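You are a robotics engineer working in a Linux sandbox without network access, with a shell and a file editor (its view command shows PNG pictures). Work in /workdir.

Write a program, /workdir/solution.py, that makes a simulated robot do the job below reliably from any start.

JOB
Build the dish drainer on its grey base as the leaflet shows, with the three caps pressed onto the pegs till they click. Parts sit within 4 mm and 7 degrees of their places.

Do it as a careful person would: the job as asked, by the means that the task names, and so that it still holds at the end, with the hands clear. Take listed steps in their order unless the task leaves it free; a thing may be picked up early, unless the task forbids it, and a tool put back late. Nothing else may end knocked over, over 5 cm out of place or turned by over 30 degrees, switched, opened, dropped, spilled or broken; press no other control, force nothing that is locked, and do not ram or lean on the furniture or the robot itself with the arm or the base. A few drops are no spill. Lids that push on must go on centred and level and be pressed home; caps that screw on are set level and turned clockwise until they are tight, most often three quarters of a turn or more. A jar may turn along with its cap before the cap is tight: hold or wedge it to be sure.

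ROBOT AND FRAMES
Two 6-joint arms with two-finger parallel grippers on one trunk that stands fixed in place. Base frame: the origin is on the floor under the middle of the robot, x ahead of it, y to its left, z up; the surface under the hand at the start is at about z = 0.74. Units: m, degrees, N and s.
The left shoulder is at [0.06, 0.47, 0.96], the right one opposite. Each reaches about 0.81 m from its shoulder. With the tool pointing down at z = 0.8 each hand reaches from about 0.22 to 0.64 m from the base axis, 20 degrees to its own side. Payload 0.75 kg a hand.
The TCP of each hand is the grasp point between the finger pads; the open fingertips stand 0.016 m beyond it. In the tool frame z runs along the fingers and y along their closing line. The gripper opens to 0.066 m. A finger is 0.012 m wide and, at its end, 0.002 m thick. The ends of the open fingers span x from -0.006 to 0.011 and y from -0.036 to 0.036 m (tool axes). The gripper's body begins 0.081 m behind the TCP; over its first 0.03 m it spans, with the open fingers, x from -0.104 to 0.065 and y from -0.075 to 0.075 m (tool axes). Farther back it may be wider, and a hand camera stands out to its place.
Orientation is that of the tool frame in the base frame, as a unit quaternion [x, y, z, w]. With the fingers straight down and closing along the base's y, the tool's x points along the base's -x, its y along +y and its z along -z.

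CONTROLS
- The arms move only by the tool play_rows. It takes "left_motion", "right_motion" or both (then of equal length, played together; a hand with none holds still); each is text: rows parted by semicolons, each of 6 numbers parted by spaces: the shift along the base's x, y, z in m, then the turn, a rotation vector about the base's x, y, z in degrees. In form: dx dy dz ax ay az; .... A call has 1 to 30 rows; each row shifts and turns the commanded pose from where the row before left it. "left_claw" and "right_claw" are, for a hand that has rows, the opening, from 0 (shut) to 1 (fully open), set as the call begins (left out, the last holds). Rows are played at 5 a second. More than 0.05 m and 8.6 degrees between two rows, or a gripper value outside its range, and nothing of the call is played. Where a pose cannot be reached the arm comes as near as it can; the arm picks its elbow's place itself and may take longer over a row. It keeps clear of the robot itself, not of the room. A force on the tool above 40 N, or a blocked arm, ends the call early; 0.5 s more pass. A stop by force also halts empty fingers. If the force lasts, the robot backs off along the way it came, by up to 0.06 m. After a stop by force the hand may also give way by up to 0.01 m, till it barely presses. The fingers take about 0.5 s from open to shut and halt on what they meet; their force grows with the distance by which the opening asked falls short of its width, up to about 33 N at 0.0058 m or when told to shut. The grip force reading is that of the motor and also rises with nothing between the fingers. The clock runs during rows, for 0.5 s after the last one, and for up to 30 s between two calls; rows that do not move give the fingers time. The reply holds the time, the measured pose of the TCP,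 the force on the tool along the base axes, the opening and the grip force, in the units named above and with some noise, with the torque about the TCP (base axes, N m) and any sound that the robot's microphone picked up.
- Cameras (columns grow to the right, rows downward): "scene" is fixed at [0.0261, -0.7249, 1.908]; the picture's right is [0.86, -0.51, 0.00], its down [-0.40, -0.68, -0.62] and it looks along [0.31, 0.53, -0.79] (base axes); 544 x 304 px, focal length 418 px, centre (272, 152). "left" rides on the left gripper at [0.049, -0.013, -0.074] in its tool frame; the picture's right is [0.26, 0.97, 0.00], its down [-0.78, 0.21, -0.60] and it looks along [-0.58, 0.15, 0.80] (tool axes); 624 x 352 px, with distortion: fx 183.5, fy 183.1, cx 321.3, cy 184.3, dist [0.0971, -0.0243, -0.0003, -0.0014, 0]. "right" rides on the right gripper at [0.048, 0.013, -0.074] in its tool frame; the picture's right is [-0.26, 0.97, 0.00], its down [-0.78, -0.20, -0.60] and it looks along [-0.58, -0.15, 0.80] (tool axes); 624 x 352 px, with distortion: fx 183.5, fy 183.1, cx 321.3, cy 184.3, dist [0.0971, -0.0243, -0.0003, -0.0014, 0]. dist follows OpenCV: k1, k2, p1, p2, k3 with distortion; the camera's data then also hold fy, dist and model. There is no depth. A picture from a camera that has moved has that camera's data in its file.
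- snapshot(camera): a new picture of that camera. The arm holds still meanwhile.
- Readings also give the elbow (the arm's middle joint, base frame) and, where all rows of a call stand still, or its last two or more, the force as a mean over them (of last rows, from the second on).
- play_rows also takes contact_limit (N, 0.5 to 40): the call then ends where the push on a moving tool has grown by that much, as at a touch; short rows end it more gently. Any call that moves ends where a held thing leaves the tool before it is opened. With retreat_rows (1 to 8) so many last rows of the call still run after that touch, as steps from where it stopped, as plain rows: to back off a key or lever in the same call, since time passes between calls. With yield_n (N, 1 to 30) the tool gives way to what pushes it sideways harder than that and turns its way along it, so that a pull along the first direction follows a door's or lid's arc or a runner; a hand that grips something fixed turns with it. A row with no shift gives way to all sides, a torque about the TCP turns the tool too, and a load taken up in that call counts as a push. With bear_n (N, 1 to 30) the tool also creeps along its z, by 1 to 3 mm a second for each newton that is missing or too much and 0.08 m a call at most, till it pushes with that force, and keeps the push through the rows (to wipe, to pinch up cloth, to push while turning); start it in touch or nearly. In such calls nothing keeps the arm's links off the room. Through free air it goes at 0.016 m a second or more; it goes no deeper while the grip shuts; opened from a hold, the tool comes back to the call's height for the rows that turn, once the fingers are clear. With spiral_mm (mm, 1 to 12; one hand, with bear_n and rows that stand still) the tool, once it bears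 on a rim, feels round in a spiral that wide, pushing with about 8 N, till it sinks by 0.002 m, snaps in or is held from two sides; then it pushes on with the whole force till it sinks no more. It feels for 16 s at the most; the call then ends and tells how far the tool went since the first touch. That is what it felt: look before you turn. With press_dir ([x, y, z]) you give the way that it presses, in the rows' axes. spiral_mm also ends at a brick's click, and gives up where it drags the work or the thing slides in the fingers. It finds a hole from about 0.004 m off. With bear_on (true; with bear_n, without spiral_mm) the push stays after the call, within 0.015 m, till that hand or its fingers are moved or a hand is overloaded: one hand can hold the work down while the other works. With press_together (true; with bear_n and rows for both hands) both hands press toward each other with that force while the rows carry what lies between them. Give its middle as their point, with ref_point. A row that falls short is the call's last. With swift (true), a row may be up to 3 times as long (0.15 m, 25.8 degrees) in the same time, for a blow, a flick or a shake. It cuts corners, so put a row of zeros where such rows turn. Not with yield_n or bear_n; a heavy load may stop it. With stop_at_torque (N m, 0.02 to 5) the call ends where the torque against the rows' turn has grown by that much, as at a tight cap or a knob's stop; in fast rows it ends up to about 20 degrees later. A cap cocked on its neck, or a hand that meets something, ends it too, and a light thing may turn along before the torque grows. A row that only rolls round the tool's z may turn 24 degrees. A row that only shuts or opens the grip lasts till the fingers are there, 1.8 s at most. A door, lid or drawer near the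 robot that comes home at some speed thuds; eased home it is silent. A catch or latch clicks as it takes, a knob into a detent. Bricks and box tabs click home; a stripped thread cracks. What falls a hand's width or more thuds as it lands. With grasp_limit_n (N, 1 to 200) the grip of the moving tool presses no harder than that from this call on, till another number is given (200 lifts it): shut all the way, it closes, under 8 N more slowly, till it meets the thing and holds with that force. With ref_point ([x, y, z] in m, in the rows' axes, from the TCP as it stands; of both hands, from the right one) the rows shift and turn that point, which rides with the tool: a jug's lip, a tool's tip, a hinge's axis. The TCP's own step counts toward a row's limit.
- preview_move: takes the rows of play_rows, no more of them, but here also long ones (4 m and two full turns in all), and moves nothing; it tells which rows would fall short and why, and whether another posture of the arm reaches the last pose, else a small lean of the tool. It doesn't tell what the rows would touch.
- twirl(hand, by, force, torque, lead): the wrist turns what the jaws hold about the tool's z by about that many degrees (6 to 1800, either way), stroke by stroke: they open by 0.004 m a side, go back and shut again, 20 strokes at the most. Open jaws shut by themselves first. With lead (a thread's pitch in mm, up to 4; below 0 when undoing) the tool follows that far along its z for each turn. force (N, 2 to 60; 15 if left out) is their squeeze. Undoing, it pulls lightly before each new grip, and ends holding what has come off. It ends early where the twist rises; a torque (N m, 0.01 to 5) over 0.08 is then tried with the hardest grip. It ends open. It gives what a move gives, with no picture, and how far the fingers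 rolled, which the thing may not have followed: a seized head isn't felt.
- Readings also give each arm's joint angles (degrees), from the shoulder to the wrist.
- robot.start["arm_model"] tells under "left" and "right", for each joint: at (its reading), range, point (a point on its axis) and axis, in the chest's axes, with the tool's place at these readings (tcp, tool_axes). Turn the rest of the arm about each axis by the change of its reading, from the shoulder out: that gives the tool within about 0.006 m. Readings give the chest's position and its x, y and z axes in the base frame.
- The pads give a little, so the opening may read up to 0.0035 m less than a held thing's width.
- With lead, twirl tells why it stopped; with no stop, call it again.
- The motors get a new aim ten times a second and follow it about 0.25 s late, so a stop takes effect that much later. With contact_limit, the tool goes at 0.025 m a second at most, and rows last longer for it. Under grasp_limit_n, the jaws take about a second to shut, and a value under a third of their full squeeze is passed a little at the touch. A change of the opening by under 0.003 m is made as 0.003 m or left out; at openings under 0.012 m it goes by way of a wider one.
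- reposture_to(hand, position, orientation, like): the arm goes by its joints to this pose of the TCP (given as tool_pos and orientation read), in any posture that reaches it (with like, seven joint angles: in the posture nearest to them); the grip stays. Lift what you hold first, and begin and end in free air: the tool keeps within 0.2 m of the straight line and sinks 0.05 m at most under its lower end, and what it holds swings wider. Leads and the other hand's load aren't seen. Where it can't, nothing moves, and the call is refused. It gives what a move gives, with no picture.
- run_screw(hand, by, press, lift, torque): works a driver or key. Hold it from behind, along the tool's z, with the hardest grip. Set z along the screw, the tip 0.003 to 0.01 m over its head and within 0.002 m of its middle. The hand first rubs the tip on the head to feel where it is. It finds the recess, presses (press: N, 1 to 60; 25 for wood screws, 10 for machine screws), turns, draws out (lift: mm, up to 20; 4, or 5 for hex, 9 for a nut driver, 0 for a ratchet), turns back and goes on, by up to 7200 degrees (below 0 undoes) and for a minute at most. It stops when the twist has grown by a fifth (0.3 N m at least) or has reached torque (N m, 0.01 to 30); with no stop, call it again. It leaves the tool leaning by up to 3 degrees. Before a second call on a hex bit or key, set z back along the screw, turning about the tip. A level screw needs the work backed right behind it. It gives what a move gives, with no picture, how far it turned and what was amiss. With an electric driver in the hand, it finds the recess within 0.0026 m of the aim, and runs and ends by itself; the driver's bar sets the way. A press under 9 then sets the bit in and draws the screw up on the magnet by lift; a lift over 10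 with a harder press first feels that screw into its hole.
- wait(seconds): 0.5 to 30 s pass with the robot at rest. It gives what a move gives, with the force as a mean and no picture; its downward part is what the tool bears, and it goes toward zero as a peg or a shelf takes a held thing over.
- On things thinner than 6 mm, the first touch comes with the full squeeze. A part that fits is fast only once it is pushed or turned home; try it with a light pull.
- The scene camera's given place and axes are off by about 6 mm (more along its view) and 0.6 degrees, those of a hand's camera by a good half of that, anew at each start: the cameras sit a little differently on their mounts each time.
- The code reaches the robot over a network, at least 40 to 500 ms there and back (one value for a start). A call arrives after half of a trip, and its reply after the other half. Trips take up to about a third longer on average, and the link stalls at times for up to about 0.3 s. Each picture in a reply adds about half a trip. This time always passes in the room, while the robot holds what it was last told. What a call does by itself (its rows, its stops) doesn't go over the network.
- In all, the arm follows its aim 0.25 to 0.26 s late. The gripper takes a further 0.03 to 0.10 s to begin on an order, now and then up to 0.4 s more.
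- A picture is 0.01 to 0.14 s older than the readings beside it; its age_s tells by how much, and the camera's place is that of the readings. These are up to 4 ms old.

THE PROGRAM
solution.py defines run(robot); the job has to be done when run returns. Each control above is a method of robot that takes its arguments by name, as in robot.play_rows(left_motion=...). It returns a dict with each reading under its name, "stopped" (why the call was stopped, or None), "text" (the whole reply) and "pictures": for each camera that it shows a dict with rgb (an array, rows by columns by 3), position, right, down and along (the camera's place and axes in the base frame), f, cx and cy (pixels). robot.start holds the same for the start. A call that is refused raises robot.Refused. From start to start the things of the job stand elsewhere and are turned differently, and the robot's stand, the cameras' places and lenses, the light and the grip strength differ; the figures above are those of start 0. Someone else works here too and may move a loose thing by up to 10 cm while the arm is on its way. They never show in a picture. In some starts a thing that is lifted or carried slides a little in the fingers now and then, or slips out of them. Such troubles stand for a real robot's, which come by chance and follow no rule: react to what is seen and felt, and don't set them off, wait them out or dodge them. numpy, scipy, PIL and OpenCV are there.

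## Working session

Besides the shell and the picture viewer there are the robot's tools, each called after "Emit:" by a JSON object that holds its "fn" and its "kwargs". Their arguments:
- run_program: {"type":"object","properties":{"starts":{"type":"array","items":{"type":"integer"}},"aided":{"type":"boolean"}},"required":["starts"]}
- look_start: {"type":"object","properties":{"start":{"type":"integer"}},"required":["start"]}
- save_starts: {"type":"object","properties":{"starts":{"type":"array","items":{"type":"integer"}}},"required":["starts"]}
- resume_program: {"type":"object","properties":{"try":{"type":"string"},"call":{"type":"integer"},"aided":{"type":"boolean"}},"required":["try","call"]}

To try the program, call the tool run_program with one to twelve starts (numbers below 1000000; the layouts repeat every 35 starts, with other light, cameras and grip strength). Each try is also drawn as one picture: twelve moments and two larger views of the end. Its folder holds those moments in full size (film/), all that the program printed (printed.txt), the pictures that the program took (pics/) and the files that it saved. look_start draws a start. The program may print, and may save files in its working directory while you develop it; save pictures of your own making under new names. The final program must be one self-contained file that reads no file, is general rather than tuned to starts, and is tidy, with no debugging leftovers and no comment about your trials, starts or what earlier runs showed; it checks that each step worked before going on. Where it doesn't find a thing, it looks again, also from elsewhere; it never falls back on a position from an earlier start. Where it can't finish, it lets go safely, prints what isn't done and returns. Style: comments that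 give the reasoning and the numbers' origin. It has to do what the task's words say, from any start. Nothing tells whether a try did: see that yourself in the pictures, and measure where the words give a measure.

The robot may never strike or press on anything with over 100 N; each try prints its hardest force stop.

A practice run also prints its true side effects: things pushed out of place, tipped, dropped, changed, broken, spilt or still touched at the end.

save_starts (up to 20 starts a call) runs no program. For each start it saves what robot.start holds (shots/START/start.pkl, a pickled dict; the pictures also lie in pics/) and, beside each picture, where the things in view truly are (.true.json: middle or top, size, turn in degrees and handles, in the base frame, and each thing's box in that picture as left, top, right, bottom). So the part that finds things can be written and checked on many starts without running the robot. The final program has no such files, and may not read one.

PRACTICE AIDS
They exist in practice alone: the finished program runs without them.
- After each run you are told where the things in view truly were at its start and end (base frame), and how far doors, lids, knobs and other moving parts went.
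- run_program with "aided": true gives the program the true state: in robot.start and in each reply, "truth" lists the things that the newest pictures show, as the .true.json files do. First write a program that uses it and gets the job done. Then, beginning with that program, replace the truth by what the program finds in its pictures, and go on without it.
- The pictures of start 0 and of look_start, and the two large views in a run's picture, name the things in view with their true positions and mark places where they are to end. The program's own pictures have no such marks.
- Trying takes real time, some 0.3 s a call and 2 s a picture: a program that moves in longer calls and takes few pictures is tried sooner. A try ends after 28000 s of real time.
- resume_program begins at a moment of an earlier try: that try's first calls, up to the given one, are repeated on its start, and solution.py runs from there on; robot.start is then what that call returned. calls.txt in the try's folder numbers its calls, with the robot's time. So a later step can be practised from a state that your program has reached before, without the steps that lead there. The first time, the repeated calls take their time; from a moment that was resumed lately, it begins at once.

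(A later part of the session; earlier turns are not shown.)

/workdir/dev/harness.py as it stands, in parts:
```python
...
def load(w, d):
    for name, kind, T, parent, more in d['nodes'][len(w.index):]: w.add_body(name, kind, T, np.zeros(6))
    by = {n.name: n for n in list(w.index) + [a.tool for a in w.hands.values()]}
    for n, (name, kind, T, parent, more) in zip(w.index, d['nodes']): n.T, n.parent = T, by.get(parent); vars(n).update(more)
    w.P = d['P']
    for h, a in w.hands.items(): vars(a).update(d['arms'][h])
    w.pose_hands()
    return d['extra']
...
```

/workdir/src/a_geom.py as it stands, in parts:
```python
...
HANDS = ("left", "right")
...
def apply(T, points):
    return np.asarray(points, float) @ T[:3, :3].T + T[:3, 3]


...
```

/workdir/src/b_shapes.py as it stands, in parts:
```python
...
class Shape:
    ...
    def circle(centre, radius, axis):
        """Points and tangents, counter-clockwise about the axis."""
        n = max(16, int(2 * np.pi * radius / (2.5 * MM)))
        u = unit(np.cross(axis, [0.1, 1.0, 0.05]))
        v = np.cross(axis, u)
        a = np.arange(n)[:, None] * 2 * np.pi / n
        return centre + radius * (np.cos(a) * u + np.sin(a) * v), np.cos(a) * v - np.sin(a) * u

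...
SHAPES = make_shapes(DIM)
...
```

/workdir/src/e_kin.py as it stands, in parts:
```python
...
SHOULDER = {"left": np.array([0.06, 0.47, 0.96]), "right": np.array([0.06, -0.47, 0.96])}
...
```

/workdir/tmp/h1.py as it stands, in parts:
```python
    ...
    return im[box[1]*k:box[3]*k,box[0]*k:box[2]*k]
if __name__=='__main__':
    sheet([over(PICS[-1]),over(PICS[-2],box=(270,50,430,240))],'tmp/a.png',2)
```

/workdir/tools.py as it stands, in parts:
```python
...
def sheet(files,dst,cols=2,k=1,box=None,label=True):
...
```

```bash
cd /workdir && cat src/i_plan.py dev/harness.py dev/build.py dev/replay.py
```

```text
# ----------------------------------------------------------------------------
# Planning: which hand takes a part how. Costs are squares of how far a hold
# is from an easy one, each in the measure at which it begins to matter.
# ----------------------------------------------------------------------------
class Kind:
    """How a sort of part is handled. 'turns' is in how many headings it looks alike, 'entry' how deep it goes
    into its seat, and 'care' how much more than a pick its seating needs an arm that is not stretched."""

    def __init__(self, name, width, turns, entry, care, grasps):
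        self.name, self.shape, self.width, self.entry, self.care = name, SHAPES[name], width * MM, entry * MM, care
        self.turns = np.array([flat(0, 0, 2 * np.pi * i / turns) for i in range(turns)])
        self.grasps, self.cost = (np.array(column) for column in zip(*grasps))


def bar_grasps(offsets, yaws=(0,)):
    """Across the bar with the tips 4 mm over its underside. Far off its middle its weight would turn it."""
    return [(flat(0, 0, yaw * DEG) @ pose(pointing(0, tilt), (x * MM, 0, 0.0228)), (x / 42) ** 2 + (tilt < 5) * 0.4)
            for yaw in yaws for x in offsets for tilt in (-15, 0, 12, 22, 31, 39)]


KINDS = {kind.name: kind for kind in (
    Kind("bearer", 20, 2, 9, 1, bar_grasps((-55, -40, -20, 0, 20, 40))),
    Kind("hoop rail", 22, 2, 15, 1, bar_grasps((-65, -45, -25, 0, 25, 45))),
    Kind("peg rail", 22, 1, 15, 1, bar_grasps((-65, -45, -25, 0, 25, 45), (0, 180))),
    # The sleeve is round, so the hand may roll about it. The camera needs some tilt to see the near foot.
    Kind("hoop", 13, 2, 18, 2, [(pose(pointing(0, tilt, roll), (0, 0, 0.0925)), ((tilt - 15) / 25) ** 2)
                                for tilt in (-12, 0, 12, 22, 32) for roll in range(-36, 37, 9)]),
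    # A low grip leaves the foot less lever against the pads; from a steep one the foot is hidden.
    Kind("peg", 14, 24, 17, 2, [(pose(pointing(0, tilt), (0, 0, z * MM)), ((tilt - 28) / 15) ** 2 + (z - 66) / 50)
                                for tilt in (12, 20, 28, 35, 42) for z in (66, 86)]),
    # A cap is lower than the fingertips are long, so it is taken by their last 13 mm.
    Kind("cap", 18, 24, 12, 1, [(pose(pointing(0, tilt), (0, 0, 0.0085)) @ shift(-0.0034, 0, -0.011), ((tilt - 18) / 25) ** 2)
                                for tilt in (0, 11, 20, 28, 36)]),
    Kind("cup", 54, 24, 15, 1, [(pose(pointing(0, tilt), (0, 0, 0.076)), ((tilt - 12) / 30) ** 2) for tilt in (0, 12, 22, 31, 39)]))}

# The leaflet's steps in their order, with the seats in the tray's frame: bearers on its floor, rails 15 mm deep
# in their notches, hoops and pegs down in their holes, caps 12 mm over the pegs' tips, the cup on its pin.
STEPS = (("bearer", [flat(x, 0, 90 * DEG, 0.006) for x in (-0.12, 0.12)]),
         ("hoop rail", [shift(0, y, 0.017) for y in (-0.076, 0)]),
         ("peg rail", [shift(0, 0.076, 0.017)]),
         ("hoop", [flat(0.048 * i, -0.038, 90 * DEG, 0.027) for i in range(-2, 3)]),
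         ("peg", [shift(x, 0.076, 0.028) for x in (-0.096, -0.036, 0.024)]),
         ("cap", [shift(x, 0.076, 0.126) for x in (-0.096, -0.036, 0.024)]),
         ("cup", [shift(0.108, 0.076, 0.045)]))


def beyond(value, limit, measure):
    return (np.maximum(value - limit, 0) / measure) ** 2


def strain(hand, T, care=1.0):
    """The cost of tool poses; infinite out of reach, near a joint's end or near the straight wrist."""
    _, _, _, roll, bend, spin = np.moveaxis(inverse(hand, T), -1, 0) / DEG
    wrist = wrist_of(hand, T)
    reach = np.maximum(np.linalg.norm(wrist, axis=-1), np.linalg.norm(wrist + 0.025 * UP, axis=-1))
    lean = np.arccos(np.clip(-T[..., 2, 2], -1, 1)) / DEG
    cost = (care * beyond(reach, 0.5, 0.045) + beyond(-reach, -0.3, 0.07) + beyond(-bend, -45, 15) + (roll / 50) ** 2
            + beyond(np.abs(spin), 90, 40) + (lean / 32) ** 2)
    possible = (reach < REACH + 0.004) & (reach > 0.17) & (bend > 18) & (bend < 118) & (np.abs(roll) < 80) & (np.abs(spin) < 155)
    return np.where(possible, cost, np.inf)


class Obstacles:
    """Bodies, given as shapes with their poses, together with the table and the robot's own stand."""

    def __init__(self, bodies):
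        self.bodies = [(shape, T) for shape, T in bodies]
        self.balls = np.vstack([np.c_[apply(T, shape.bulk[:, :3]), shape.bulk[:, 3]] for shape, T in self.bodies] or np.zeros((1, 4)))

    def clearance(self, poses, gap, load=None):
        """How near the hand comes to anything in these poses. 'load' is the hull of what it carries."""
        hulls = fingers(round(gap / MM)) + PALM + ([] if load is None else [load])
        planes, firsts = np.vstack([h.planes for h in hulls]), np.cumsum([0] + [len(h.planes) for h in hulls[:-1]])
        least, poses = 0.05, np.array(poses)
        for T in poses:
            balls = self.balls[np.linalg.norm(self.balls[:, :3] - T[:3, 3] + 0.06 * T[:3, 2], axis=1) < 0.22]
            if len(balls):
                outside = np.maximum.reduceat(apply(inv(T), balls[:, :3]) @ planes[:, :3].T + planes[:, 3], firsts, axis=1)
                least = min(least, (outside.min(1) - balls[:, 3]).min())
        # Corners against faces. Heights are known better than places, hence the 4 mm to their credit.
        corners = np.vstack([apply(T, np.vstack([h.corners for h in hulls])) for T in poses])
        least = min(least, corners[:, 2].min() - TABLE_Z + 0.004)
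        for shape, T in self.bodies:
            local = apply(inv(T), corners[corners[:, 2] < T[2, 3] + 0.06])
            for low, high, _ in shape.boxes if len(local) else ():
                least = min(least, np.maximum(low - local, local - high).max(1).min() + 0.004)
        # The stand reaches to x = 0.17 under z = 0.85, and each arm's foot is about 0.1 m in radius.
        feet = np.hypot(corners[:, 0] - SHOULDER["left"][0], np.abs(corners[:, 1]) - SHOULDER["left"][1])
        return min(least, np.maximum(corners[:, 0] - 0.16, corners[:, 2] - 0.85).min(), feet.min() - 0.11)


def pull_in(hand, T):
    """T, drawn level toward the shoulder as far as it is out of reach."""
    w = wrist_of(hand, T)
    over = np.hypot(*w[:2]) - np.sqrt(max((REACH + 0.004) ** 2 - w[2] ** 2, 0.01))
    return shift(*-unit(w[:2]) * max(over, 0)) @ T


def backed_off(hand, T, way):
    """The empty hand leaves a hold along its fingers for 25 mm, then upward."""
    return pull_in(hand, shift(0, 0, max(way - 0.025, 0)) @ T @ shift(0, 0, -min(way, 0.025)))


def load_hull(shape, in_tool):
    box = np.array(list(itertools.product(*zip(np.maximum(shape.low, (-1, -1, 0)), np.minimum(shape.high, (1, 1, 0.11))))))
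    return Hull(apply(in_tool, box) / MM)


class Site:
    """A pose of a part, and the cost of holding it there by hand, turn and grasp. Room is checked on demand."""

    def __init__(self, kind, X, obstacles=None, care=1.0, extra=0.0, grasps=None):
        self.kind, self.X, self.obstacles = kind, X, obstacles
        self.grasps = kind.grasps if grasps is None else grasps
        self.holds = X @ kind.turns[:, None] @ self.grasps
        self.cost = np.array([strain(hand, self.holds, care) for hand in HANDS]) + extra
        self.checked = np.isinf(self.cost)

    def check(self, h, turn, grasp):
        if self.checked[h, turn, grasp]:
            return True
        hand, T, kind = HANDS[h], self.holds[turn, grasp], self.kind
        room = self.obstacles.clearance([backed_off(hand, T, way) for way in (0, 0.012, 0.025, 0.05, 0.09)], kind.width + 0.008)
        if room > 0:
            lifted = [pull_in(hand, shift(0, 0, up) @ T) for up in (0.012, 0.03, 0.055, 0.085, 0.12)]
            room = min(room, self.obstacles.clearance(lifted, kind.width))
        if room > 0 and np.linalg.norm(lifted[-1][:2, 3] - T[:2, 3]) > 0.003:
            room = min(room, self.obstacles.clearance(lifted[1:], kind.width, load_hull(kind.shape, inv(self.grasps[grasp]))) + 0.002)
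        self.cost[h, turn, grasp] += beyond(-room, -0.008, 0.003) if room > 0.0015 else np.inf
        self.checked[h, turn, grasp] = True
        return False


def rough_costs(start, end):
    return start.cost.min(1) + end.cost.min(1) + start.kind.cost


def best_carry(start, end, limit=np.inf):
    """The cheapest way to carry a part between two sites: (cost, hand, grasp in the part's frame), or None."""
    while True:
        total = rough_costs(start, end)
        h, grasp = np.unravel_index(total.argmin(), total.shape)
        if total[h, grasp] >= limit:
            return None
        turns = [site.cost[h, :, grasp].argmin() for site in (start, end)]
        if all(site.check(h, turn, grasp) for site, turn in zip((start, end), turns)):
            return total[h, grasp], HANDS[h], start.kind.turns[turns[0]] @ start.grasps[grasp]


# ---- development harness ----
import pickle, os, time, base64
np.set_printoptions(suppress=True, linewidth=200, precision=2)
U = np.r_[[1000] * 3, [1 / DEG] * 3]
DOWN = np.diag([-1.0, 1, -1])
class Rec:
    def __init__(s, robot, n=0):
        s.r, s.start, s.Refused, s.n, s.log, s.pics, s.truth = robot, robot.start, robot.Refused, n, [], 0, []
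    def __getattr__(s, name):
        def call(**kw):
            r = getattr(s.r, name)(**kw); s.n += 1; s.last = r
            if name == 'snapshot': s.pics += 1
            if r.get('truth'): s.truth = r['truth']
            s.log.append((s.n, name, kw, {k: v for k, v in r.items() if k != 'pictures'}))
            return r
        return call
def dump(w, extra=None):
    d = dict(P=w.P, nodes=[(n.name, n.kind, n.T, n.parent.name if n.parent else None, {k: v for k, v in vars(n).items() if k not in ('name', 'kind', 'T', 'parent', 'shape') and not isinstance(v, Node)}) for n in w.index],
             arms={h: {k: v for k, v in vars(a).items() if isinstance(v, (np.ndarray, float, int))} for h, a in w.hands.items()}, extra=extra)
    return pickle.loads(pickle.dumps(d))
def load(w, d):
    for name, kind, T, parent, more in d['nodes'][len(w.index):]: w.add_body(name, kind, T, np.zeros(6))
    by = {n.name: n for n in list(w.index) + [a.tool for a in w.hands.values()]}
    for n, (name, kind, T, parent, more) in zip(w.index, d['nodes']): n.T, n.parent = T, by.get(parent); vars(n).update(more)
    w.P = d['P']
    for h, a in w.hands.items(): vars(a).update(d['arms'][h])
    w.pose_hands()
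    return d['extra']
def ori(yaw, tilt=0, roll=0): return rot(UP * yaw * DEG) @ rot([roll * DEG, 0, 0]) @ rot([0, -tilt * DEG, 0]) @ DOWN
def view(a, target, dist, yaw=None, tilt=15):
    target = np.array(target, float)
    if yaw is None: yaw = np.arctan2(*(target - SHOULDER[a.name])[1::-1]) / DEG
    R = ori(yaw, tilt); d = unit(np.array([-.3, .15 if a.name == 'left' else -.15, .94]))
    return a.pull_in(pose(R, target - R @ (a.camera.T[:3, 3] + d * dist)))
import sys,glob,pickle
sys.path.insert(0,'/workdir')
src=''.join(open(f).read() for f in sorted(glob.glob('/workdir/src/[a-y]_*.py')))
for f in sys.argv[1:]: src+=open(f).read()
open('/workdir/solution.py','w').write(src)
compile(src,'solution.py','exec'); print(len(src.splitlines()),'lines')
import sys,glob,os; sys.path.insert(0,'/workdir'); os.chdir('/workdir')
for f in sorted(glob.glob('/workdir/src/[a-y]_*.py'))+['dev/harness.py']: exec(compile(open(f).read(),f,'exec'))
from tools import *
def picture_data(f):
    d=json.load(open(f.replace('.png','.json'))); d['rgb']=cv2.imread(f)[...,::-1].copy(); return d
class Replay:
    class Refused(Exception): pass
    class End(BaseException): pass
    def __init__(s,run,start=None):
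        s.log=pickle.load(open(f'/workdir/runs/{run}/log.pkl','rb')); s.i=0; s.start=start
        n=sum(l[1]=='snapshot' for l in s.log)
        s.files=sorted([f for f in glob.glob(f'/workdir/runs/{run}/pics/*.png') if '/000_' not in f],key=lambda f:int(f.split('/')[-1].split('_')[0]))[-n:]
    def __getattr__(s,name):
        def call(**kw):
            while True:
                if s.i>=len(s.log): raise Replay.End()
                n,what,k,r=s.log[s.i]
                if what==name or what=='snapshot': break
                s.i+=1; s.skipped(r)
            if what!=name: return s.prev
            s.i+=1; r=dict(r)
            if name=='snapshot': r['pictures']={k['camera']:picture_data(s.files.pop(0))}
            else: s.prev=r
            return r
        return call
    def skipped(s,r): pass
```

```bash
cd /workdir && sed -n 22,50p src/f_world.py; cat tmp/base.py tmp/sv.py tmp/f2.py tmp/p1.py dev/e1.py dev/e2.py; cat tools.py
```

```text
    R, (x, y, z) = T[:3, :3], T[:3, 3]
    return np.block([[R, np.array([[0, -z, y], [z, 0, -x], [-y, x, 0]]) @ R], [np.zeros((3, 3)), R]])


class Hand:
    """Where a hand truly is. The task puts it some millimetres and degrees off its readings; an offset for
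    each joint and for the arm's base explains that to 0.5 mm and 0.08 degrees, and 'slack' holds the rest."""
    SLACK = sigma(0.5, 0.5, 0.5, 0.08, 0.08, 0.08)

    def __init__(self, world, name, start):
        self.world, self.name = world, name
        model = start["arm_model"][name]
        read = pose(Rotation.from_matrix(np.array(model["tool_axes"]).T).as_matrix(),
                    np.add(model["tcp"], start["chest position"]))
        self.given_mount = inv(read) @ Picture(start["pictures"][name]).given
        self.tool = Node(name + " tool", read)
        self.base = world.add(Node(name + " base", shift(*SHOULDER[name])), sigma(4, 4, 3, 0.3, 0.3, 0.3))
        self.offsets = world.add(Angles(name + " offsets", np.zeros(6)), np.array([1.3, 0.7, 0.8, 3, 1.5, 1.5]) * DEG)
        self.slack = world.add(Node(name + " slack", np.eye(4)), self.SLACK)
        self.camera = world.add(Node(name + " camera", self.given_mount, self.tool), sigma(2, 2, 3.5, 0.25, 0.25, 0.25))
        self.q, self.gap = inverse(name, read), start[name + "_finger_gap"]
        self.last_seen = read

    def tool_at(self, q):
        return self.base.T @ shift(*-SHOULDER[self.name]) @ forward(self.name, q + self.offsets.T)[0] @ self.slack.T

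    def nominal(self, T):
        """The true pose T as an arm without errors in base and slack would have to take it."""
        return shift(*SHOULDER[self.name]) @ inv(self.base.T) @ T @ inv(self.slack.T)
import sys,glob,os; sys.path.insert(0,'/workdir'); os.chdir('/workdir')
for f in sorted(glob.glob('/workdir/src/[a-y]_*.py')): exec(compile(open(f).read(),f,'exec'))
from tools import *
import time
np.set_printoptions(suppress=True,linewidth=200,precision=2)
U=np.r_[[1000]*3,[1/DEG]*3]
KIND={'drainer base':'tray','notched bearer':'bearer','plate hoop':'hoop','glass peg':'peg','cutlery cup':'cup','peg cap':'cap','hoop holder':'holder'}
def toolpose(st,h): return pose(Rotation.from_quat(st[h+'_orientation']).as_matrix(),st[h+'_tool_pos'])
def truth_bodies(things):
    return [Node(k,flat(*t['centre'][:2],(t['yaw']+(90 if k in('bearer','hoop') else 0))*DEG,t['foot_top_z'][0]),kind=k) for t in things for k in [KIND.get(t['name'],t['name'])]]
def scene(s):
    T={}
    for c in ('scene','left','right'):
        for t in json.load(open(f'shots/{s%35}/pics/000_{c}.true.json'))['things']: T[(t['name'],tuple(t['centre']))]=t
    B=[b for b in truth_bodies(T.values()) if b.kind!='holder']
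    hp=np.mean([b.place() for b in B if b.kind=='hoop'],0); y=yaw_of([b for b in B if b.kind=='hoop'][0].T)-90*DEG
    B.append(Node('holder',flat(hp[0],hp[1],y,.74)@shift(0,-.028,0),kind='holder'))
    return B
import sys; sys.path.insert(0,'/workdir/dev')
from replay import *
import time
LAY=pickle.load(open('dev/lay.pkl','rb'))
def survey_data(run):
    start=pickle.load(open(f'runs/{run}/start.pkl','rb')); log=pickle.load(open(f'runs/{run}/log.pkl','rb'))
    files=sorted(f for f in glob.glob(f'runs/{run}/pics/*.png') if '/000_' not in f and 'scene' not in f)
    class Rb: pass
    r=Rb(); r.start=start
    w=World(); w.hands={h:Arm(w,h,r) for h in HANDS}; P={h:[] for h in HANDS}
    for n,name,kw,rep in log:
        if name=='play_rows':
            for a in w.hands.values(): a.read(rep)
        elif kw['camera']!='scene': P[kw['camera']].append(w.take(w.hands[kw['camera']],picture_data(files.pop(0))))
    return w,P
def err(T,kind,s):
    best=min((np.linalg.norm(T[:2,3]-t[:2,3]),i,t) for i,(k,t) in enumerate(LAY[s%35]) if k==kind)[2]
    return np.r_[(T[:2,3]-best[:2,3])*1000,wrap(yaw_of(T)-yaw_of(best),2*np.pi if kind in('peg rail','holder') else np.pi)/DEG].round(1)
def DRAW(o, k=2):
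    im = cv2.resize(o.picture.rgb.astype(np.uint8)[..., ::-1], None, fx=k, fy=k, interpolation=cv2.INTER_CUBIC)
    for uv, e, st in zip(o.uv, o.residual(), o.strength):
        cv2.circle(im, tuple(np.rint(((uv + .5) * k - .5) * 16).astype(int)), 12, (255, 0, 255) if st < .15 else (0, 255, 0) if abs(e) < .9 else (0, 0, 255), -1, cv2.LINE_AA, 4)
    return im
from sv import *
import sv,replay
replay.log=lambda *a: print('   ',*a) if V else None
V=len(sys.argv)>1
SHAPES['rail']=SHAPES['hoop rail']
def add(w,P,kind,pl,spread,allowed=1.):
    c=find(w,P,kind,pl,allowed=allowed)
    if V: print('   cand',kind,['%.2f'%s for s,_ in c])
    for score,T in c:
        if score<.5: break
        saved=w.save(); b=w.add_body(kind,kind,T,spread)
        if confirm(w,P,b,T,spread): return b
        w.restore(saved)
for s in [int(a) for a in sys.argv[1:]] or (23,3,8,34,33,32,6,27):
    w,P=survey_data(f'029_start{s}'); t=time.time()
    for h,a in w.hands.items():
        w.fit_mount(a,P[h])
        for p in P[h]: w.pose_hands(p); w.prepare(p)
    tray=add(w,[P['left'][1]],'tray',Plane((.1,-.4),(.9,.45)),level(20,6))
    out=[]
    for h,i in (('left',0),('left',2),('left',3),('left',4),('right',1),('right',0),('right',2),('right',3),('right',4)):
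        out.append('%d/%.2f'%w.fit([P[h][i]],[tray],scan=True)[tray])
    A=P['left']+P['right']
    print(s,'tray',err(tray.T,'tray',s),*out,'%.1fs'%(time.time()-t))
    pl=Plane((.1,-.8),(.9,.85))
    bare,seen=pl.lay(w,A,TABLE_Z,lambda p:p.bare)
    rgb=np.stack([pl.lay(w,A,TABLE_Z,lambda p:p.rgb[...,k])[0] for k in (2,1,0)],-1)
    cv2.imwrite('tmp/map%d.png'%s,np.hstack([rgb,np.repeat((bare*seen*255)[...,None],3,2)])[::-1,::-1])
    out=[]
    for kind in ['holder']+['hoop rail']*3+['bearer']*2:
        b=add(w,A,kind,pl,level(6,3))
        out.append(kind[:4]+(str(min((err(b.T@flat(0,0,y),k,s) for y in(0,np.pi) for k in ([kind] if 'rail' not in kind else ['hoop rail','peg rail'])),key=np.linalg.norm)) if b else ' NONE'))
    print('  ',*out,'tray',err(tray.T,'tray',s),'%.1fs'%(time.time()-t))
from base import *
import pickle
LAY=pickle.load(open('dev/lay.pkl','rb'))
RELAY=dict(zip(KINDS,(4,4,4,7,7,4,4)))
def evaluate(starts,T):
    out=[];tot=0
    for name,seats in STEPS:
        k=KINDS[name]; E=[Site(k,T@S,care=k.care) for S in seats]
        D=np.array([[rough_costs(a,e).min() for e in E] for a in starts[name]])
        Rl=np.array([[RELAY[name]+(a.cost.min(1)+k.cost).min()+(e.cost.min(1)+k.cost).min() for e in E] for a in starts[name]])
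        C=np.minimum(np.minimum(D,Rl),60); i,j=linear_sum_assignment(C); tot+=C[i,j].sum()
        out.append(name[0]+name[-1]+':'+','.join('%.0f%s'%(C[a,b],'r' if Rl[a,b]<D[a,b] else '') for a,b in zip(i,j)))
    return tot,' '.join(out)
for s in range(35):
    B=LAY[s]; tray=[t for k,t in B if k=='tray'][0]; hold=[t for k,t in B if k=='holder'][0]
    starts={n:[Site(KINDS[n],t) for k,t in B if k==n] for n in KINDS}; starts['cap']=(starts['cap'] or [Site(KINDS['cap'],shift(.3,-.3,.74))])*3
    yaw=yaw_of(tray); yaw=wrap(yaw+np.pi/2,np.pi)-np.pi/2
    ext=np.abs(np.sin(yaw))*.1136+np.abs(np.cos(yaw))*.1625; room=.21-ext+.015
    res=[]
    for flip in (0,1):
        res.append(min((*evaluate(starts,flat(tray[0,3]-dx,tray[1,3],yaw+flip*np.pi,.74)),dx) for dx in (0,room/2,room)))
    print(s,'%.2f'%tray[0,3],'| %.0f %s dx %.2f | flip %.0f'%(*res[0],res[1][0]), res[1][1] if res[0][0]>110 else '')
VIEWS = ((0.30, 0.18, -25, 10), (0.42, 0.22, -85, 8), (0.21, 0.17, -10, -6), (0.42, 0.45, -80, 0), (0.50, 0.42, -5, 12), (0.30, 0.55, 10, 8))
def run(robot):
    r = Rec(robot); w = World(); w.hands = {h: Arm(w, h, r) for h in HANDS}
    def go(a, x, y, yaw, tilt):
        s = 1 if a.name == 'left' else -1
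        a.through(a.across(a.tool_at(a.q), pose(pointing(s * yaw, tilt), (x, s * y, 1.03))))
    for a in w.hands.values(): go(a, .26, .52, 0, 0)
    for a in w.hands.values():
        for v in VIEWS: go(a, *v); a.look()
        go(a, .26, .52, 0, 0)
    r.snapshot(camera='scene')
    pickle.dump(r.log, open('log.pkl', 'wb')); pickle.dump(r.start, open('start.pkl', 'wb'))
START, CK = 4, ('017_start4', 'shown')
REACH = .596
def main(x, w, L, R, tray):
    out = []
    def go(tag, T, still=0):
        R.play([T] if T is not None else [], still); out.append((tag, inverse('right', R.command, R.q), R.q.copy(), R.command))
    R.line(shift(*-heading(49 * DEG) * .07) @ shift(0, 0, .05) @ R.tool.T)
    go('w', None, 30); go('w', None, 30)
    for sg in (1, -1):
        for i in range(50):
            q = inverse('right', R.command, R.q); q[4] += sg * .06 * DEG; go('j5', forward('right', q)[0])
    for sg in (1, -1):
        for i in range(40): go('z', shift(0, 0, sg * .0005) @ R.command)
    for sg in (1, -1):
        for i in range(30):
            q = inverse('right', R.command, R.q); q[5] += sg * .1 * DEG; go('j6', forward('right', q)[0])
    for sg in (1, -1):
        for i in range(30):
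            q = inverse('right', R.command, R.q); q[3] += sg * .1 * DEG; go('j4', forward('right', q)[0])
    pickle.dump(out, open('id.pkl', 'wb'))
import cv2,numpy as np,json,pickle,glob,os
def up(src,dst,k=3,box=None):
    im=cv2.imread(src)
    if box: im=im[box[1]:box[3],box[0]:box[2]]
    cv2.imwrite(dst,cv2.resize(im,None,fx=k,fy=k,interpolation=cv2.INTER_CUBIC))
def sheet(files,dst,cols=2,k=1,box=None,label=True):
    ims=[]
    for f in files:
        im=cv2.imread(f) if isinstance(f,str) else f
        if box: im=im[box[1]:box[3],box[0]:box[2]]
        if k!=1: im=cv2.resize(im,None,fx=k,fy=k,interpolation=cv2.INTER_CUBIC)
        im=im.copy()
        if label and isinstance(f,str): cv2.putText(im,'/'.join(f.split('/')[-3:]).replace('/pics',''),(3,12),0,0.4,(0,255,255),1)
        ims.append(im)
    h=max(i.shape[0] for i in ims);w=max(i.shape[1] for i in ims)
    rows=(len(ims)+cols-1)//cols
    S=np.zeros((rows*h,cols*w,3),np.uint8)
    for n,i in enumerate(ims): S[n//cols*h:n//cols*h+i.shape[0],n%cols*w:n%cols*w+i.shape[1]]=i
    cv2.imwrite(dst,S)
def grid(f,k=3,box=(0,0,624,352),gam=1.0,step=20):
    im=cv2.imread(f) if isinstance(f,str) else f
    im=(255*(im/255.)**gam).astype(np.uint8)[box[1]:box[3],box[0]:box[2]]
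    im=cv2.resize(im,None,fx=k,fy=k,interpolation=cv2.INTER_CUBIC)
    for x in range(-(-box[0]//step)*step,box[2],step):
        X=int((x-box[0]+.5)*k); cv2.putText(im,str(x),(X-12,10),0,.35,(0,255,255),1)
        for y in range(-(-box[1]//step)*step,box[3],step):
            Y=int((y-box[1]+.5)*k); cv2.circle(im,(X,Y),1,(0,0,255),-1); cv2.putText(im,str(y),(0,Y+4),0,.35,(0,255,255),1)
    return im
def draw(o,k=2,base=None,res=True):
    im=cv2.resize(o.picture.rgb.astype(np.uint8)[...,::-1],None,fx=k,fy=k,interpolation=cv2.INTER_CUBIC) if base is None else base
    if len(o.P)==0: return im
    o.locate()
    r=o.residual() if res and hasattr(o,'goal') else np.zeros(len(o.P)); st=o.strength if res and hasattr(o,'goal') else np.ones(len(o.P))
    for uv,n,e,s in zip(o.uv,o.normal,r,st):
        p=tuple(np.rint(((uv+.5)*k-.5)*16).astype(int))
        cv2.circle(im,p,10,(255,0,255) if s<.15 else (0,255,0) if abs(e)<.7 else (0,0,255),-1,cv2.LINE_AA,4)
    return im
```

```bash
cd /workdir && cat dev/x.py; ls runs | tr '\n' ' '
```

```text
class X:
    def __init__(s, robot, s0, ck=None):
        if ck:
            d = pickle.load(open('/workdir/runs/%s/%s.pkl' % ck, 'rb')); now = robot.start
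            r = s.r = Rec(robot, d['extra']); r.start = pickle.load(open('/workdir/shots/%d/start.pkl' % s0, 'rb'))
        else: r = s.r = Rec(robot)
        w = s.w = World(); w.hands = {h: Arm(w, h, r) for h in HANDS}; s.L, s.R = w.hands.values()
        if ck: load(w, d)
        else:
            for i, (k, T) in enumerate(pickle.load(open('/workdir/dev/lay.pkl', 'rb'))[s0]):
                w.add_body(k + str(i), k, T, level(1.5, .7) if k not in ('hoop', 'peg') else sigma(.7, .7, .5, 1.5, 1.5, 1))
        s.B = {k: [b for b in w.bodies if b.kind == k] for k in SHAPES}; s.tray = s.B['tray'][0]
    def ck(s, name):
        pickle.dump(dump(s.w, s.r.n), open(name + '.pkl', 'wb')); pickle.dump(s.r.log, open('log.pkl', 'wb')); print('CK', name, s.r.n, 't', s.r.last.get('t'))
    def near(s, p, rng=.33):
        return [b for b in s.w.bodies if np.linalg.norm(b.place() - p.hand.camera.place()) < rng + np.abs(b.shape.high).max() * .7]
    def see(s, a, focus=None, scan=False, tag=''):
        p = a.look(); T0 = a.camera.world(); F0 = focus.world() if focus else None
        r = s.w.fit([p], s.near(p, .5 if scan else .33), scan=scan)
        cv2.imwrite('v%03d_%s.jpg' % (s.r.n, tag), DRAW(s.w.outlines[0]) if s.w.outlines else p.rgb[..., ::-1])
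        print('   see', s.r.n, a.name[0], tag, 'cam', (untwist(inv(T0) @ a.camera.world()) * U).round(1), *(['obj', (untwist(inv(F0) @ focus.world()) * U).round(1), '%d/%.2f' % r.get(focus, (0, 0))] if focus else []))
        return p
    def calibrate(s):
        c = s.tray.place()
        for a, sg in ((s.R, -1), (s.L, 1)): a.swing(pose(ori(-sg * 20), (.28, sg * .36, 1.03)))
        for a, sg in ((s.R, -1), (s.L, 1)):
            P = []
            for d, yaw, tilt in (((-.03, sg * .33), 0, 15), ((-.03, sg * .2), -sg * 70, 10), ((-.05, sg * .05), -sg * 20, 25), ((-.05, sg * .02), -sg * 90, 25)):
                a.swing(view(a, c + (*d, 0), .34, yaw, tilt)); P.append(a.look())
            print('mount', s.w.fit_mount(a, P))
            for n, p in enumerate(P):
                s.w.pose_hands(p); s.w.prepare(p); r = s.w.fit([p], [b for b in s.w.bodies if b.kind in ('tray', 'holder', 'hoop rail', 'peg rail', 'bearer')], scan=True)
                print('  ', ' '.join('%s %d/%.2f' % (b.name, *v) for b, v in r.items() if v[0] > 15))
            s.park(a)
    def park(s, a):
        sg = 1 if a is s.L else -1
        s.rise(a); a.swing(pose(ori(-sg * 20), (.28, sg * .40, 1.03)))
    def rise(s, a, z=.93):
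        T = a.tool_at(a.q)
        if T[2, 3] < z - .002: a.line(a.pull_in(shift(0, 0, z - T[2, 3]) @ T), .03)
    def over(s, a, T, z=.93):
        s.rise(a, z); a.swing(a.pull_in(shift(0, 0, z - T[2, 3]) @ T))
    def say(s, a, tag, T=None):
        print('  ', tag, s.r.n, *(['miss', (np.r_[a.tool_at(a.q)[:3, 3] - T[:3, 3], rotvec(a.tool_at(a.q)[:3, :3] @ T[:3, :3].T)] * U).round(1)] if T is not None else []), 'F', a.force, 'gap', a.gap, 'lead', (a.lead() / DEG).round(2), [l for l in s.r.last['text'].split('\n') if not l.startswith(('left_', 'right_', 'chest', 't:')) and 'joints allow' not in l] or '')
    def pick(s, a, b, G, gap, z=.93, up=.05, lift=.04):
        a.claw = gap / FULL_GAP; print('PICK', a.name, b.name, 'reach %.3f' % wrist_distance(a.name, b.world() @ G))
        s.over(a, b.world() @ G, z); a.line(a.pull_in(shift(0, 0, up) @ b.world() @ G), .03); s.see(a, b, tag='pre')
        a.settle(shift(0, 0, .004) @ b.world() @ G); s.see(a, b, tag='at'); a.settle(b.world() @ G); s.say(a, 'at', b.world() @ G)
        a.grip(0); s.say(a, 'shut', b.world() @ G)
        T = inv(a.tool.T) @ b.world(); c = apply(T, G[:3, 3]); T = shift(0, -c[1], 0) @ T
        if b.kind != 'tray':
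            s.w.put(b, T, sigma(.7, .3, .7, 1 if b.kind in('hoop','cap') else .4, 1.5, .4), a.tool, inv(T))
            a.line(a.pull_in(shift(0, 0, lift) @ a.tool.T), .015); s.see(a, b, tag='held')
    def aim(s, a, b, goal): return goal @ inv(b.T)
    def hover(s, a, b, goal, h, z=.93, observer=None):
        print('PLACE', b.name, 'reach %.3f' % wrist_distance(a.name, s.aim(a, b, goal())))
        s.over(a, s.aim(a, b, goal()), z); a.settle(a.pull_in(s.aim(a, b, shift(0, 0, h + .004) @ goal())))
        s.w.loosen(b, sigma(.3, .1, .3, .1, .3, .1), axes=inv(b.T)); s.see(a, b, tag='hover')
        if observer is not None:
            o = s.R if a is s.L else s.L
            s.over(o, observer(o)); o.line(observer(o), .03); s.see(o, b, tag='obs')
        T = s.aim(a, b, shift(0, 0, h) @ goal()); a.settle(T); s.say(a, 'hover', T); s.see(a, b, tag='hover2')
        print('   rel', (untwist(inv(goal()) @ b.world()) * U).round(1))
    def sink(s, a, b, goal, beyond=.003):
        T = s.aim(a, b, goal()); a.line(shift(0, 0, -beyond) @ T, .004, learn=False); s.say(a, 'sunk', T)
    def release(s, a, b, gap, goal, up=.05):
        a.grip(gap); s.say(a, 'open'); T = b.world(); s.w.put(b, goal(), sigma(1, 1, 1.5, 1, 1, 1))
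        a.line(a.pull_in(shift(0, 0, up) @ a.tool.T), .015); s.see(a, b, tag='done'); print('   END rel', (untwist(inv(goal()) @ b.world()) * U).round(1))
def DRAW(o, k=2):
    im = cv2.resize(o.picture.rgb.astype(np.uint8)[..., ::-1], None, fx=k, fy=k, interpolation=cv2.INTER_CUBIC)
    for uv, e, st in zip(o.uv, o.residual(), o.strength):
        cv2.circle(im, tuple(np.rint(((uv + .5) * k - .5) * 16).astype(int)), 10, (255, 0, 255) if st < .15 else (0, 255, 0) if abs(e) < .7 else (0, 0, 255), -1, cv2.LINE_AA, 4)
    return im
def face(b, direction):
    """body-frame yaw (0/180) whose x points along direction"""
    return 0 if b.world()[:3, 0] @ direction > 0 else 180
def rot4(deg): return flat(0, 0, deg * DEG)
def run(robot):
    x = X(robot, START, CK)
    try: main(x, x.w, x.L, x.R, x.tray)
    finally: pickle.dump(x.r.log, open('log.pkl', 'wb'))
def regrip(x, a, b, k=1.):
    T = b.T; x.w.loosen(b, sigma(.5, .2, .5, 1.5, 1., .2) * k, axes=inv(T))
def feet(b, goal): return (apply(inv(goal) @ b.world(), [(-.038, 0, 0), (.038, 0, 0)]) - [(-.038, 0, 0), (.038, 0, 0)]).ravel().round(4) * 1000
003_start6 004_start0 005_start0 006_start0 007_start0 007_start4 007_start9 008_start4 009_start4 010_start4 011_start4 012_start4 013_start4 014_start4 015_start4 016_start4 017_start4 018_start4 019_start4 020_start4 021_start4 022_start4 023_start4 024_start4 025_start4 026_start4 027_start4 028_start4 029_start23 029_start27 029_start3 029_start32 029_start33 029_start34 029_start6 029_start8 
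```

View /workdir/start0/pics/000_scene.png

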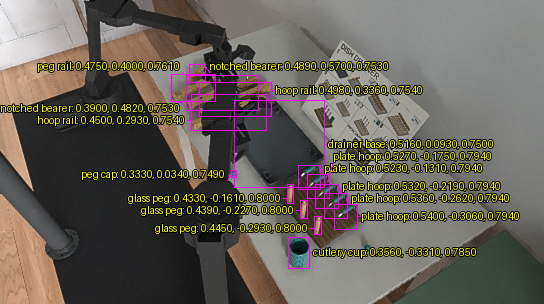

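```bash
cd /workdir && cat > tmp/laymap.py <<'EOF'
from base import *
import pickle
LAY=pickle.load(open('dev/lay.pkl','rb'))
COL={'tray':(90,90,90),'bearer':(0,140,255),'hoop rail':(0,200,200),'peg rail':(0,0,220),'holder':(30,60,110),'hoop':(200,200,0),'peg':(0,255,255),'cap':(255,0,255),'cup':(200,160,0)}
def px(p,k=230): return (int((0.75-p[1])*k),int((0.85-p[0])*k))
def drawlay(B,title,k=230):
    im=np.full((int(.85*k),int(1.4*k),3),235,np.uint8)
    for kind,T in sorted(B,key=lambda b:b[0] not in('tray','holder')):
        s=SHAPES[kind]; c=apply(T,[(s.low[0],s.low[1],0),(s.high[0],s.low[1],0),(s.high[0],s.high[1],0),(s.low[0],s.high[1],0)])
        cv2.fillPoly(im,[np.array([px(p,k) for p in c])],COL[kind])
    for h in HANDS: cv2.circle(im,px(SHOULDER[h],k),4,(0,0,0),-1); cv2.circle(im,px(SHOULDER[h],k),int(.586*k),(180,180,180),1)
    cv2.putText(im,title,(3,14),0,.5,(0,0,0),1); cv2.rectangle(im,(0,0),(im.shape[1]-1,im.shape[0]-1),(0,0,0),1)
    return im
if __name__=='__main__': sheet([drawlay(LAY[s],str(s)) for s in range(35)],'tmp/lays.png',5)
EOF
cd tmp && python3 laymap.py
```

```text
(no output)
```

View /workdir/tmp/lays.png

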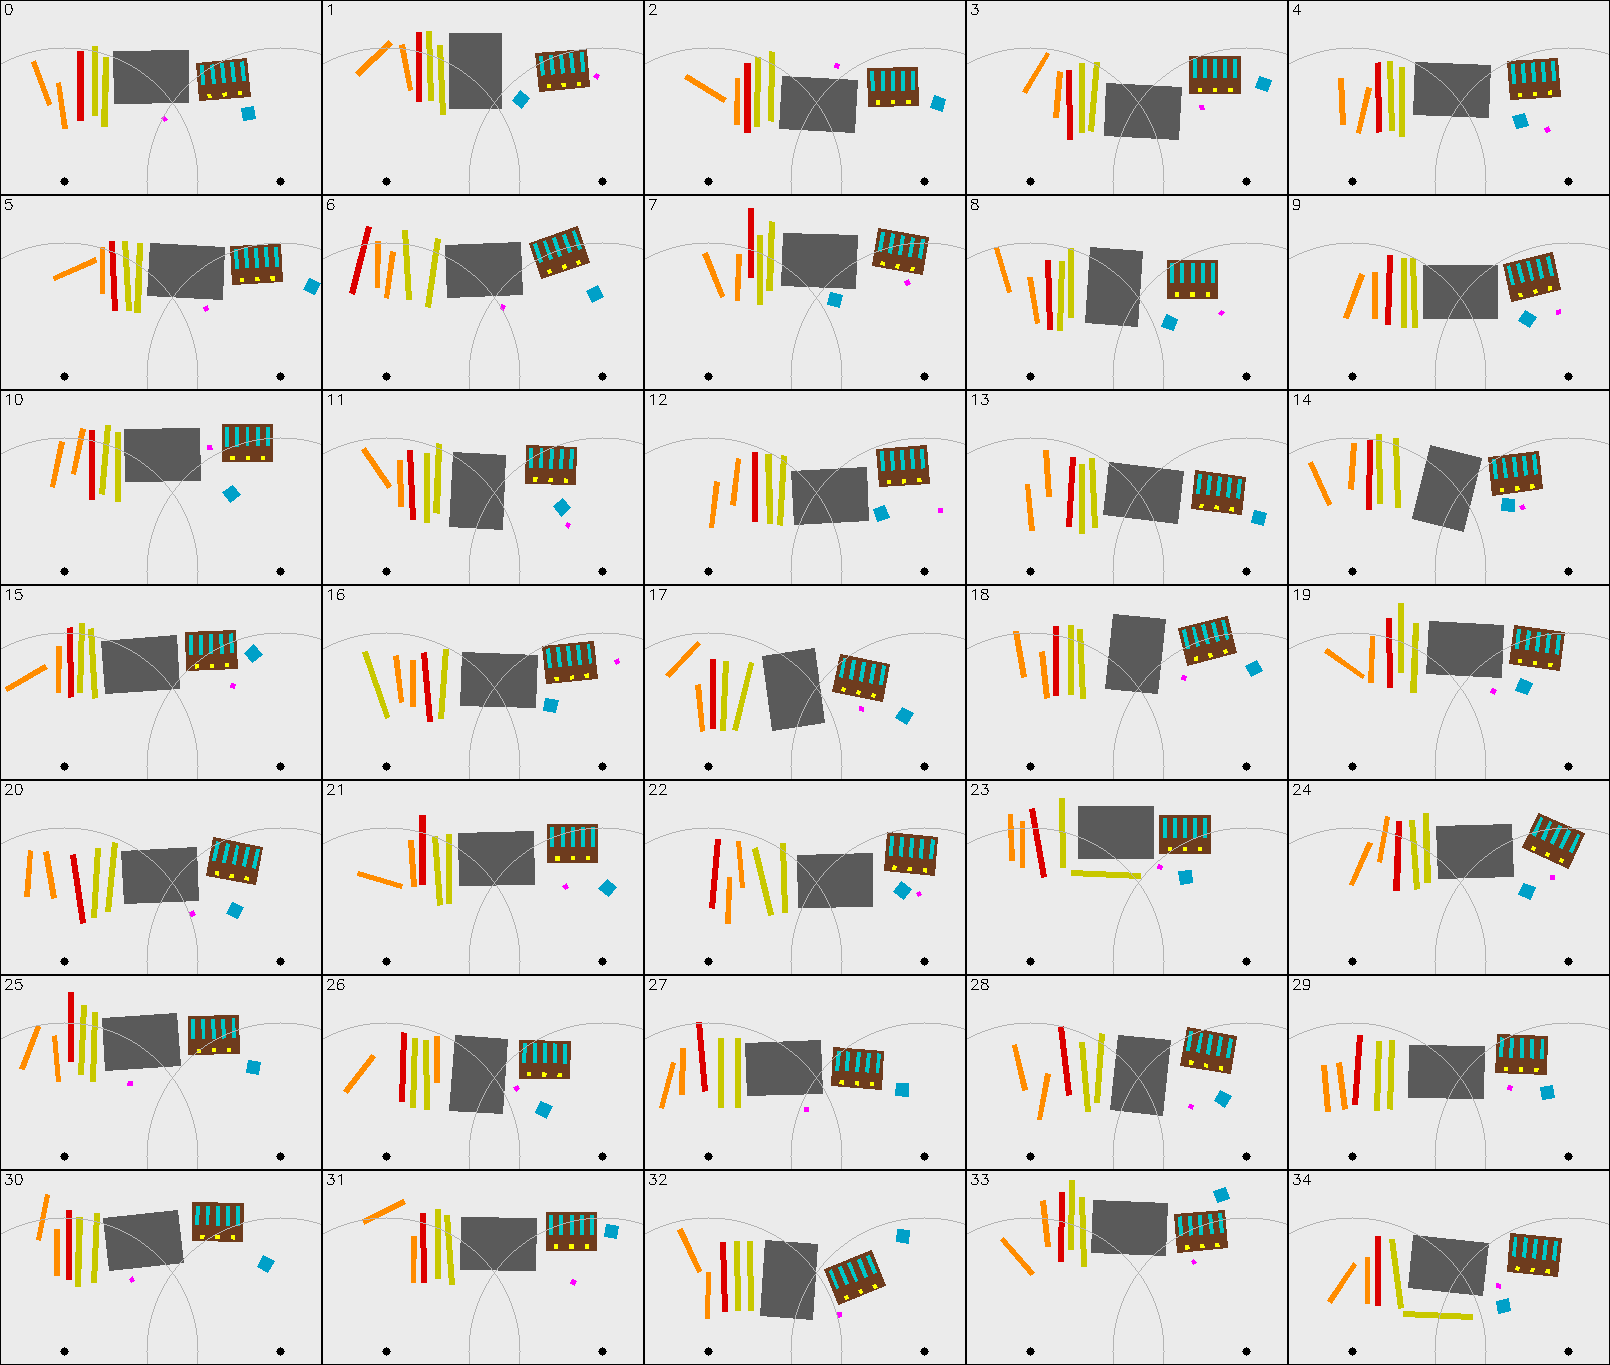

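```bash
cd /workdir && ls runs/016_start4 runs/017_start4 runs/025_start4 runs/028_start4 | tr '\n' ' '; python3 - <<'EOF'
import pickle,numpy as np
L=pickle.load(open('dev/lay.pkl','rb'))
print([int(round(np.degrees(np.arctan2(T[1,0],T[0,0])))) for B in L.values() for k,T in B if k=='tray'] if isinstance(L,dict) else [int(round(np.degrees(np.arctan2(T[1,0],T[0,0])))) for B in L for k,T in B if k=='tray'])
EOF
ls tmp/*.py | tr '\n' ' '; tail -12 runs/028_start4/printed.txt | cut -c1-300
```

```text
runs/016_start4: calls.txt film film.png log.pkl pics printed.txt solution.py v356_show.jpg v363_show.jpg v371_show.jpg v379_show.jpg v387_show.jpg v394_show.jpg v401_show.jpg v408_show.jpg v415_show.jpg v422_show.jpg v429_show.jpg v436_show.jpg  runs/017_start4: calls.txt film film.png log.pkl peg.pkl pics printed.txt shown.pkl solution.py v333_pre.jpg v338_at.jpg v345_held.jpg v349_show.jpg v352_hover.jpg v358_show.jpg v365_show.jpg v372_show.jpg v379_show.jpg v386_show.jpg v393_show.jpg v400_show.jpg v408_show.jpg v415_show.jpg v422_show.jpg v429_show.jpg v441_done.jpg  runs/025_start4: calls.txt capped.pkl film film.png log.pkl pics printed.txt solution.py v495_done.jpg  runs/028_start4: calls.txt film film.png log.pkl pics printed.txt solution.py v023_pre.jpg v027_at.jpg [-89, 180, -93, -93, -92, -93, -88, -92, 176, -90, -89, 177, -87, -97, 166, -86, -92, 8, -6, -93, -87, 91, -89, -90, -88, -86, -4, -88, -6, 89, -84, 89, -4, -92, 84]
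tmp/ba.py tmp/ba2.py tmp/base.py tmp/col.py tmp/f1.py tmp/f2.py tmp/f3.py tmp/f4.py tmp/f5.py tmp/f6.py tmp/f7.py tmp/fing.py tmp/h1.py tmp/h2.py tmp/j1.py tmp/j2.py tmp/j3.py tmp/j4.py tmp/j5.py tmp/j6.py tmp/j7.py tmp/j8.py tmp/k1.py tmp/k2.py tmp/k3.py tmp/k4.py tmp/lay.py tmp/laymap.py tmp/p1.py tmp/reach.py tmp/sv.py tmp/t1.py tmp/t2.py tmp/w1.py PICK left tray0 reach 0.462
   see 23 l pre cam [ 0.3 -0.4  0.3  0.  -0.  -0.1] obj [-0.  0. -0.  0.  0. -0.] 23/0.98
   see 27 l at cam [ 0.  -0.1 -0.  -0.   0.  -0. ] obj [-0.1  0.  -0.   0.   0.  -0. ] 18/0.99
   at 29 miss [-0.1  0.3  0.   0.1  0.1  0.1] F [ 8.  -6.7 -5.4] gap 0.0299 lead [ 0.31 -1.95 -0.13 -0.04 -0.02  0.09] 
   shut 30 miss [-0.9  1.1  0.4  0.1  0.1  0. ] F [ 5.  -6.8  0. ] gap 0.0029 lead [ 0.32 -1.76 -0.38 -0.06 -0.02  0.03] 
   pulled 31 F [ 8.8 -5.1 -0.1] gap 0.0029 lead [-1.19 -1.77 -0.06 -0.27  0.17 -0.24] 
```

```bash
cd /workdir && cat > tmp/m1.py <<'EOF'
from sv import *
ims=[]
for s,idx in ((34,0),(3,0),(27,0),(8,0)):
    f=sorted(f for f in glob.glob(f'runs/029_start{s}/pics/*.png') if '/000_' not in f and 'scene' not in f)
    for k in (1,7):
        im=cv2.imread(f[k])[120:352,130:500]; im=(255*(im/255.)**.6).astype(np.uint8); cv2.putText(im,str(s),(3,14),0,.5,(0,255,255),1); ims.append(im)
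sheet(ims,'tmp/v.png',4,1.1)
EOF
cd tmp; python3 m1.py; sed -n '/^START/,$p' ../runs/017_start4/solution.py; sed -n '/^START/,$p' ../runs/025_start4/solution.py
```

```text
START, CK = 4, ('013_start4', 'drv')
REACH = .596
def foot(b, goal): return (inv(goal) @ b.world())[:3, 3].round(4) * 1000
def main(x, w, L, R, tray):
    b = x.B['peg'][0]; rail = x.B['peg rail'][0]
    def goal(depth=.0, dx=0, dy=0):
        return flat(*apply(rail.world(), (.024, 0, .028))[:2], 49 * DEG, .785 - depth) @ shift(dx * MM, dy * MM)
    b.T = b.T @ rot4(-yaw_of(b.T) / DEG + 0)
    G = pose(ori(0, 27, 0), (0, 0, .086))
    x.pick(R, b, G, .03, z=.97); x.over(R, x.aim(R, b, goal()), 1.)
    for n, (dx, dy) in enumerate(((0, 0), (0, 1), (0, -1), (1, 0), (-1, 0), (0, 2), (0, -2), (2, 0), (-2, 0), (0, 3), (3, 0), (0, 0))):
        R.line(x.aim(R, b, goal(depth=-.02, dx=-45)), .02); x.w.loosen(b, sigma(.5, .2, .5, .3, 2, .2), axes=inv(b.T)); x.see(R, b, True, 'show')
        if n == 0: x.ck('shown')
        R.line(x.aim(R, b, goal(depth=-.012, dx=dx, dy=dy)), .02)
        R.line(x.aim(R, b, goal(depth=-.008, dx=dx, dy=dy)), .02)
        if n == 0: x.see(R, b, tag='hover')
        R.line(x.aim(R, b, goal(depth=-.004, dx=dx, dy=dy)), .02); f0 = foot(b, goal())
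        R.line(x.aim(R, b, goal(depth=.004, dx=dx, dy=dy)), .002, learn=False); f1 = foot(b, goal()); F = R.force
        f2 = f1
        if f1[2] < -2.2:
            R.line(x.aim(R, b, goal(depth=.010, dx=dx, dy=dy)), .002, learn=False); f2 = foot(b, goal())
        print('PECK', dx, dy, f0, f1, F, f2, R.force)
        if n == 11 and f2[2] < -6:
            for d in (.014, .018, .021, .024):
                R.line(x.aim(R, b, goal(depth=d)), .003, learn=False); print('  deeper', d, foot(b, goal()), R.force)
            x.release(R, b, .03, lambda: goal(.018), .03); x.ck('peg'); return
        R.line(shift(0, 0, .008 - foot(b, goal())[2] * MM) @ R.tool.T, .004, learn=False)
START, CK = 4, ('024_start4', 'capover')
REACH = .596
def foot(b, goal): return (inv(goal) @ b.world())[:3, 3].round(4) * 1000
def main(x, w, L, R, tray):
    peg = x.B['peg'][0]; b = x.B['cap'][0]
    def goal(h=0): 
        p = apply(peg.world(), (0, 0, .110)); return flat(p[0], p[1], 50 * DEG, p[2] + h * MM)
    for h in (12, 8, 4, 0, -3):
        R.line(x.aim(R, b, goal(h)), .004, learn=False)
        x.say(R, 'h %d %s' % (h, foot(b, goal())))
    R.look(); off = np.zeros(3)
    for f in (2, 4, 6, 8, 10, 13, 16, 19, 22, 25, 28, 31, 34):
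        now = foot(b, goal()); off[:2] -= .4 * (goal()[:3, :3] @ now)[:2] * MM
        T = shift(*off) @ x.aim(R, b, goal(now[2] - 1.5))
        try: R.follow([R.angles_for(T, R.q)], 1, False, np.array([0, 0, -f, 0, 0, 0]))
        except Stopped as e: print('stopped', e)
        x.say(R, 'f %d %s' % (f, foot(b, goal())))
        if f in (10, 22): R.look()
        if 'click' in x.r.last['text']: break
    R.look()
    R.line(shift(0, 0, .001) @ R.tool.T, .004, learn=False)
    R.grip(.035); x.say(R, 'open')
    w.put(b, goal(-11.5), sigma(1, 1, 3, 1, 1, 1))
    R.line(shift(0, 0, .03) @ R.tool.T); x.see(R, b, True, 'done'); print(foot(b, goal()))
    x.ck('capped')
```

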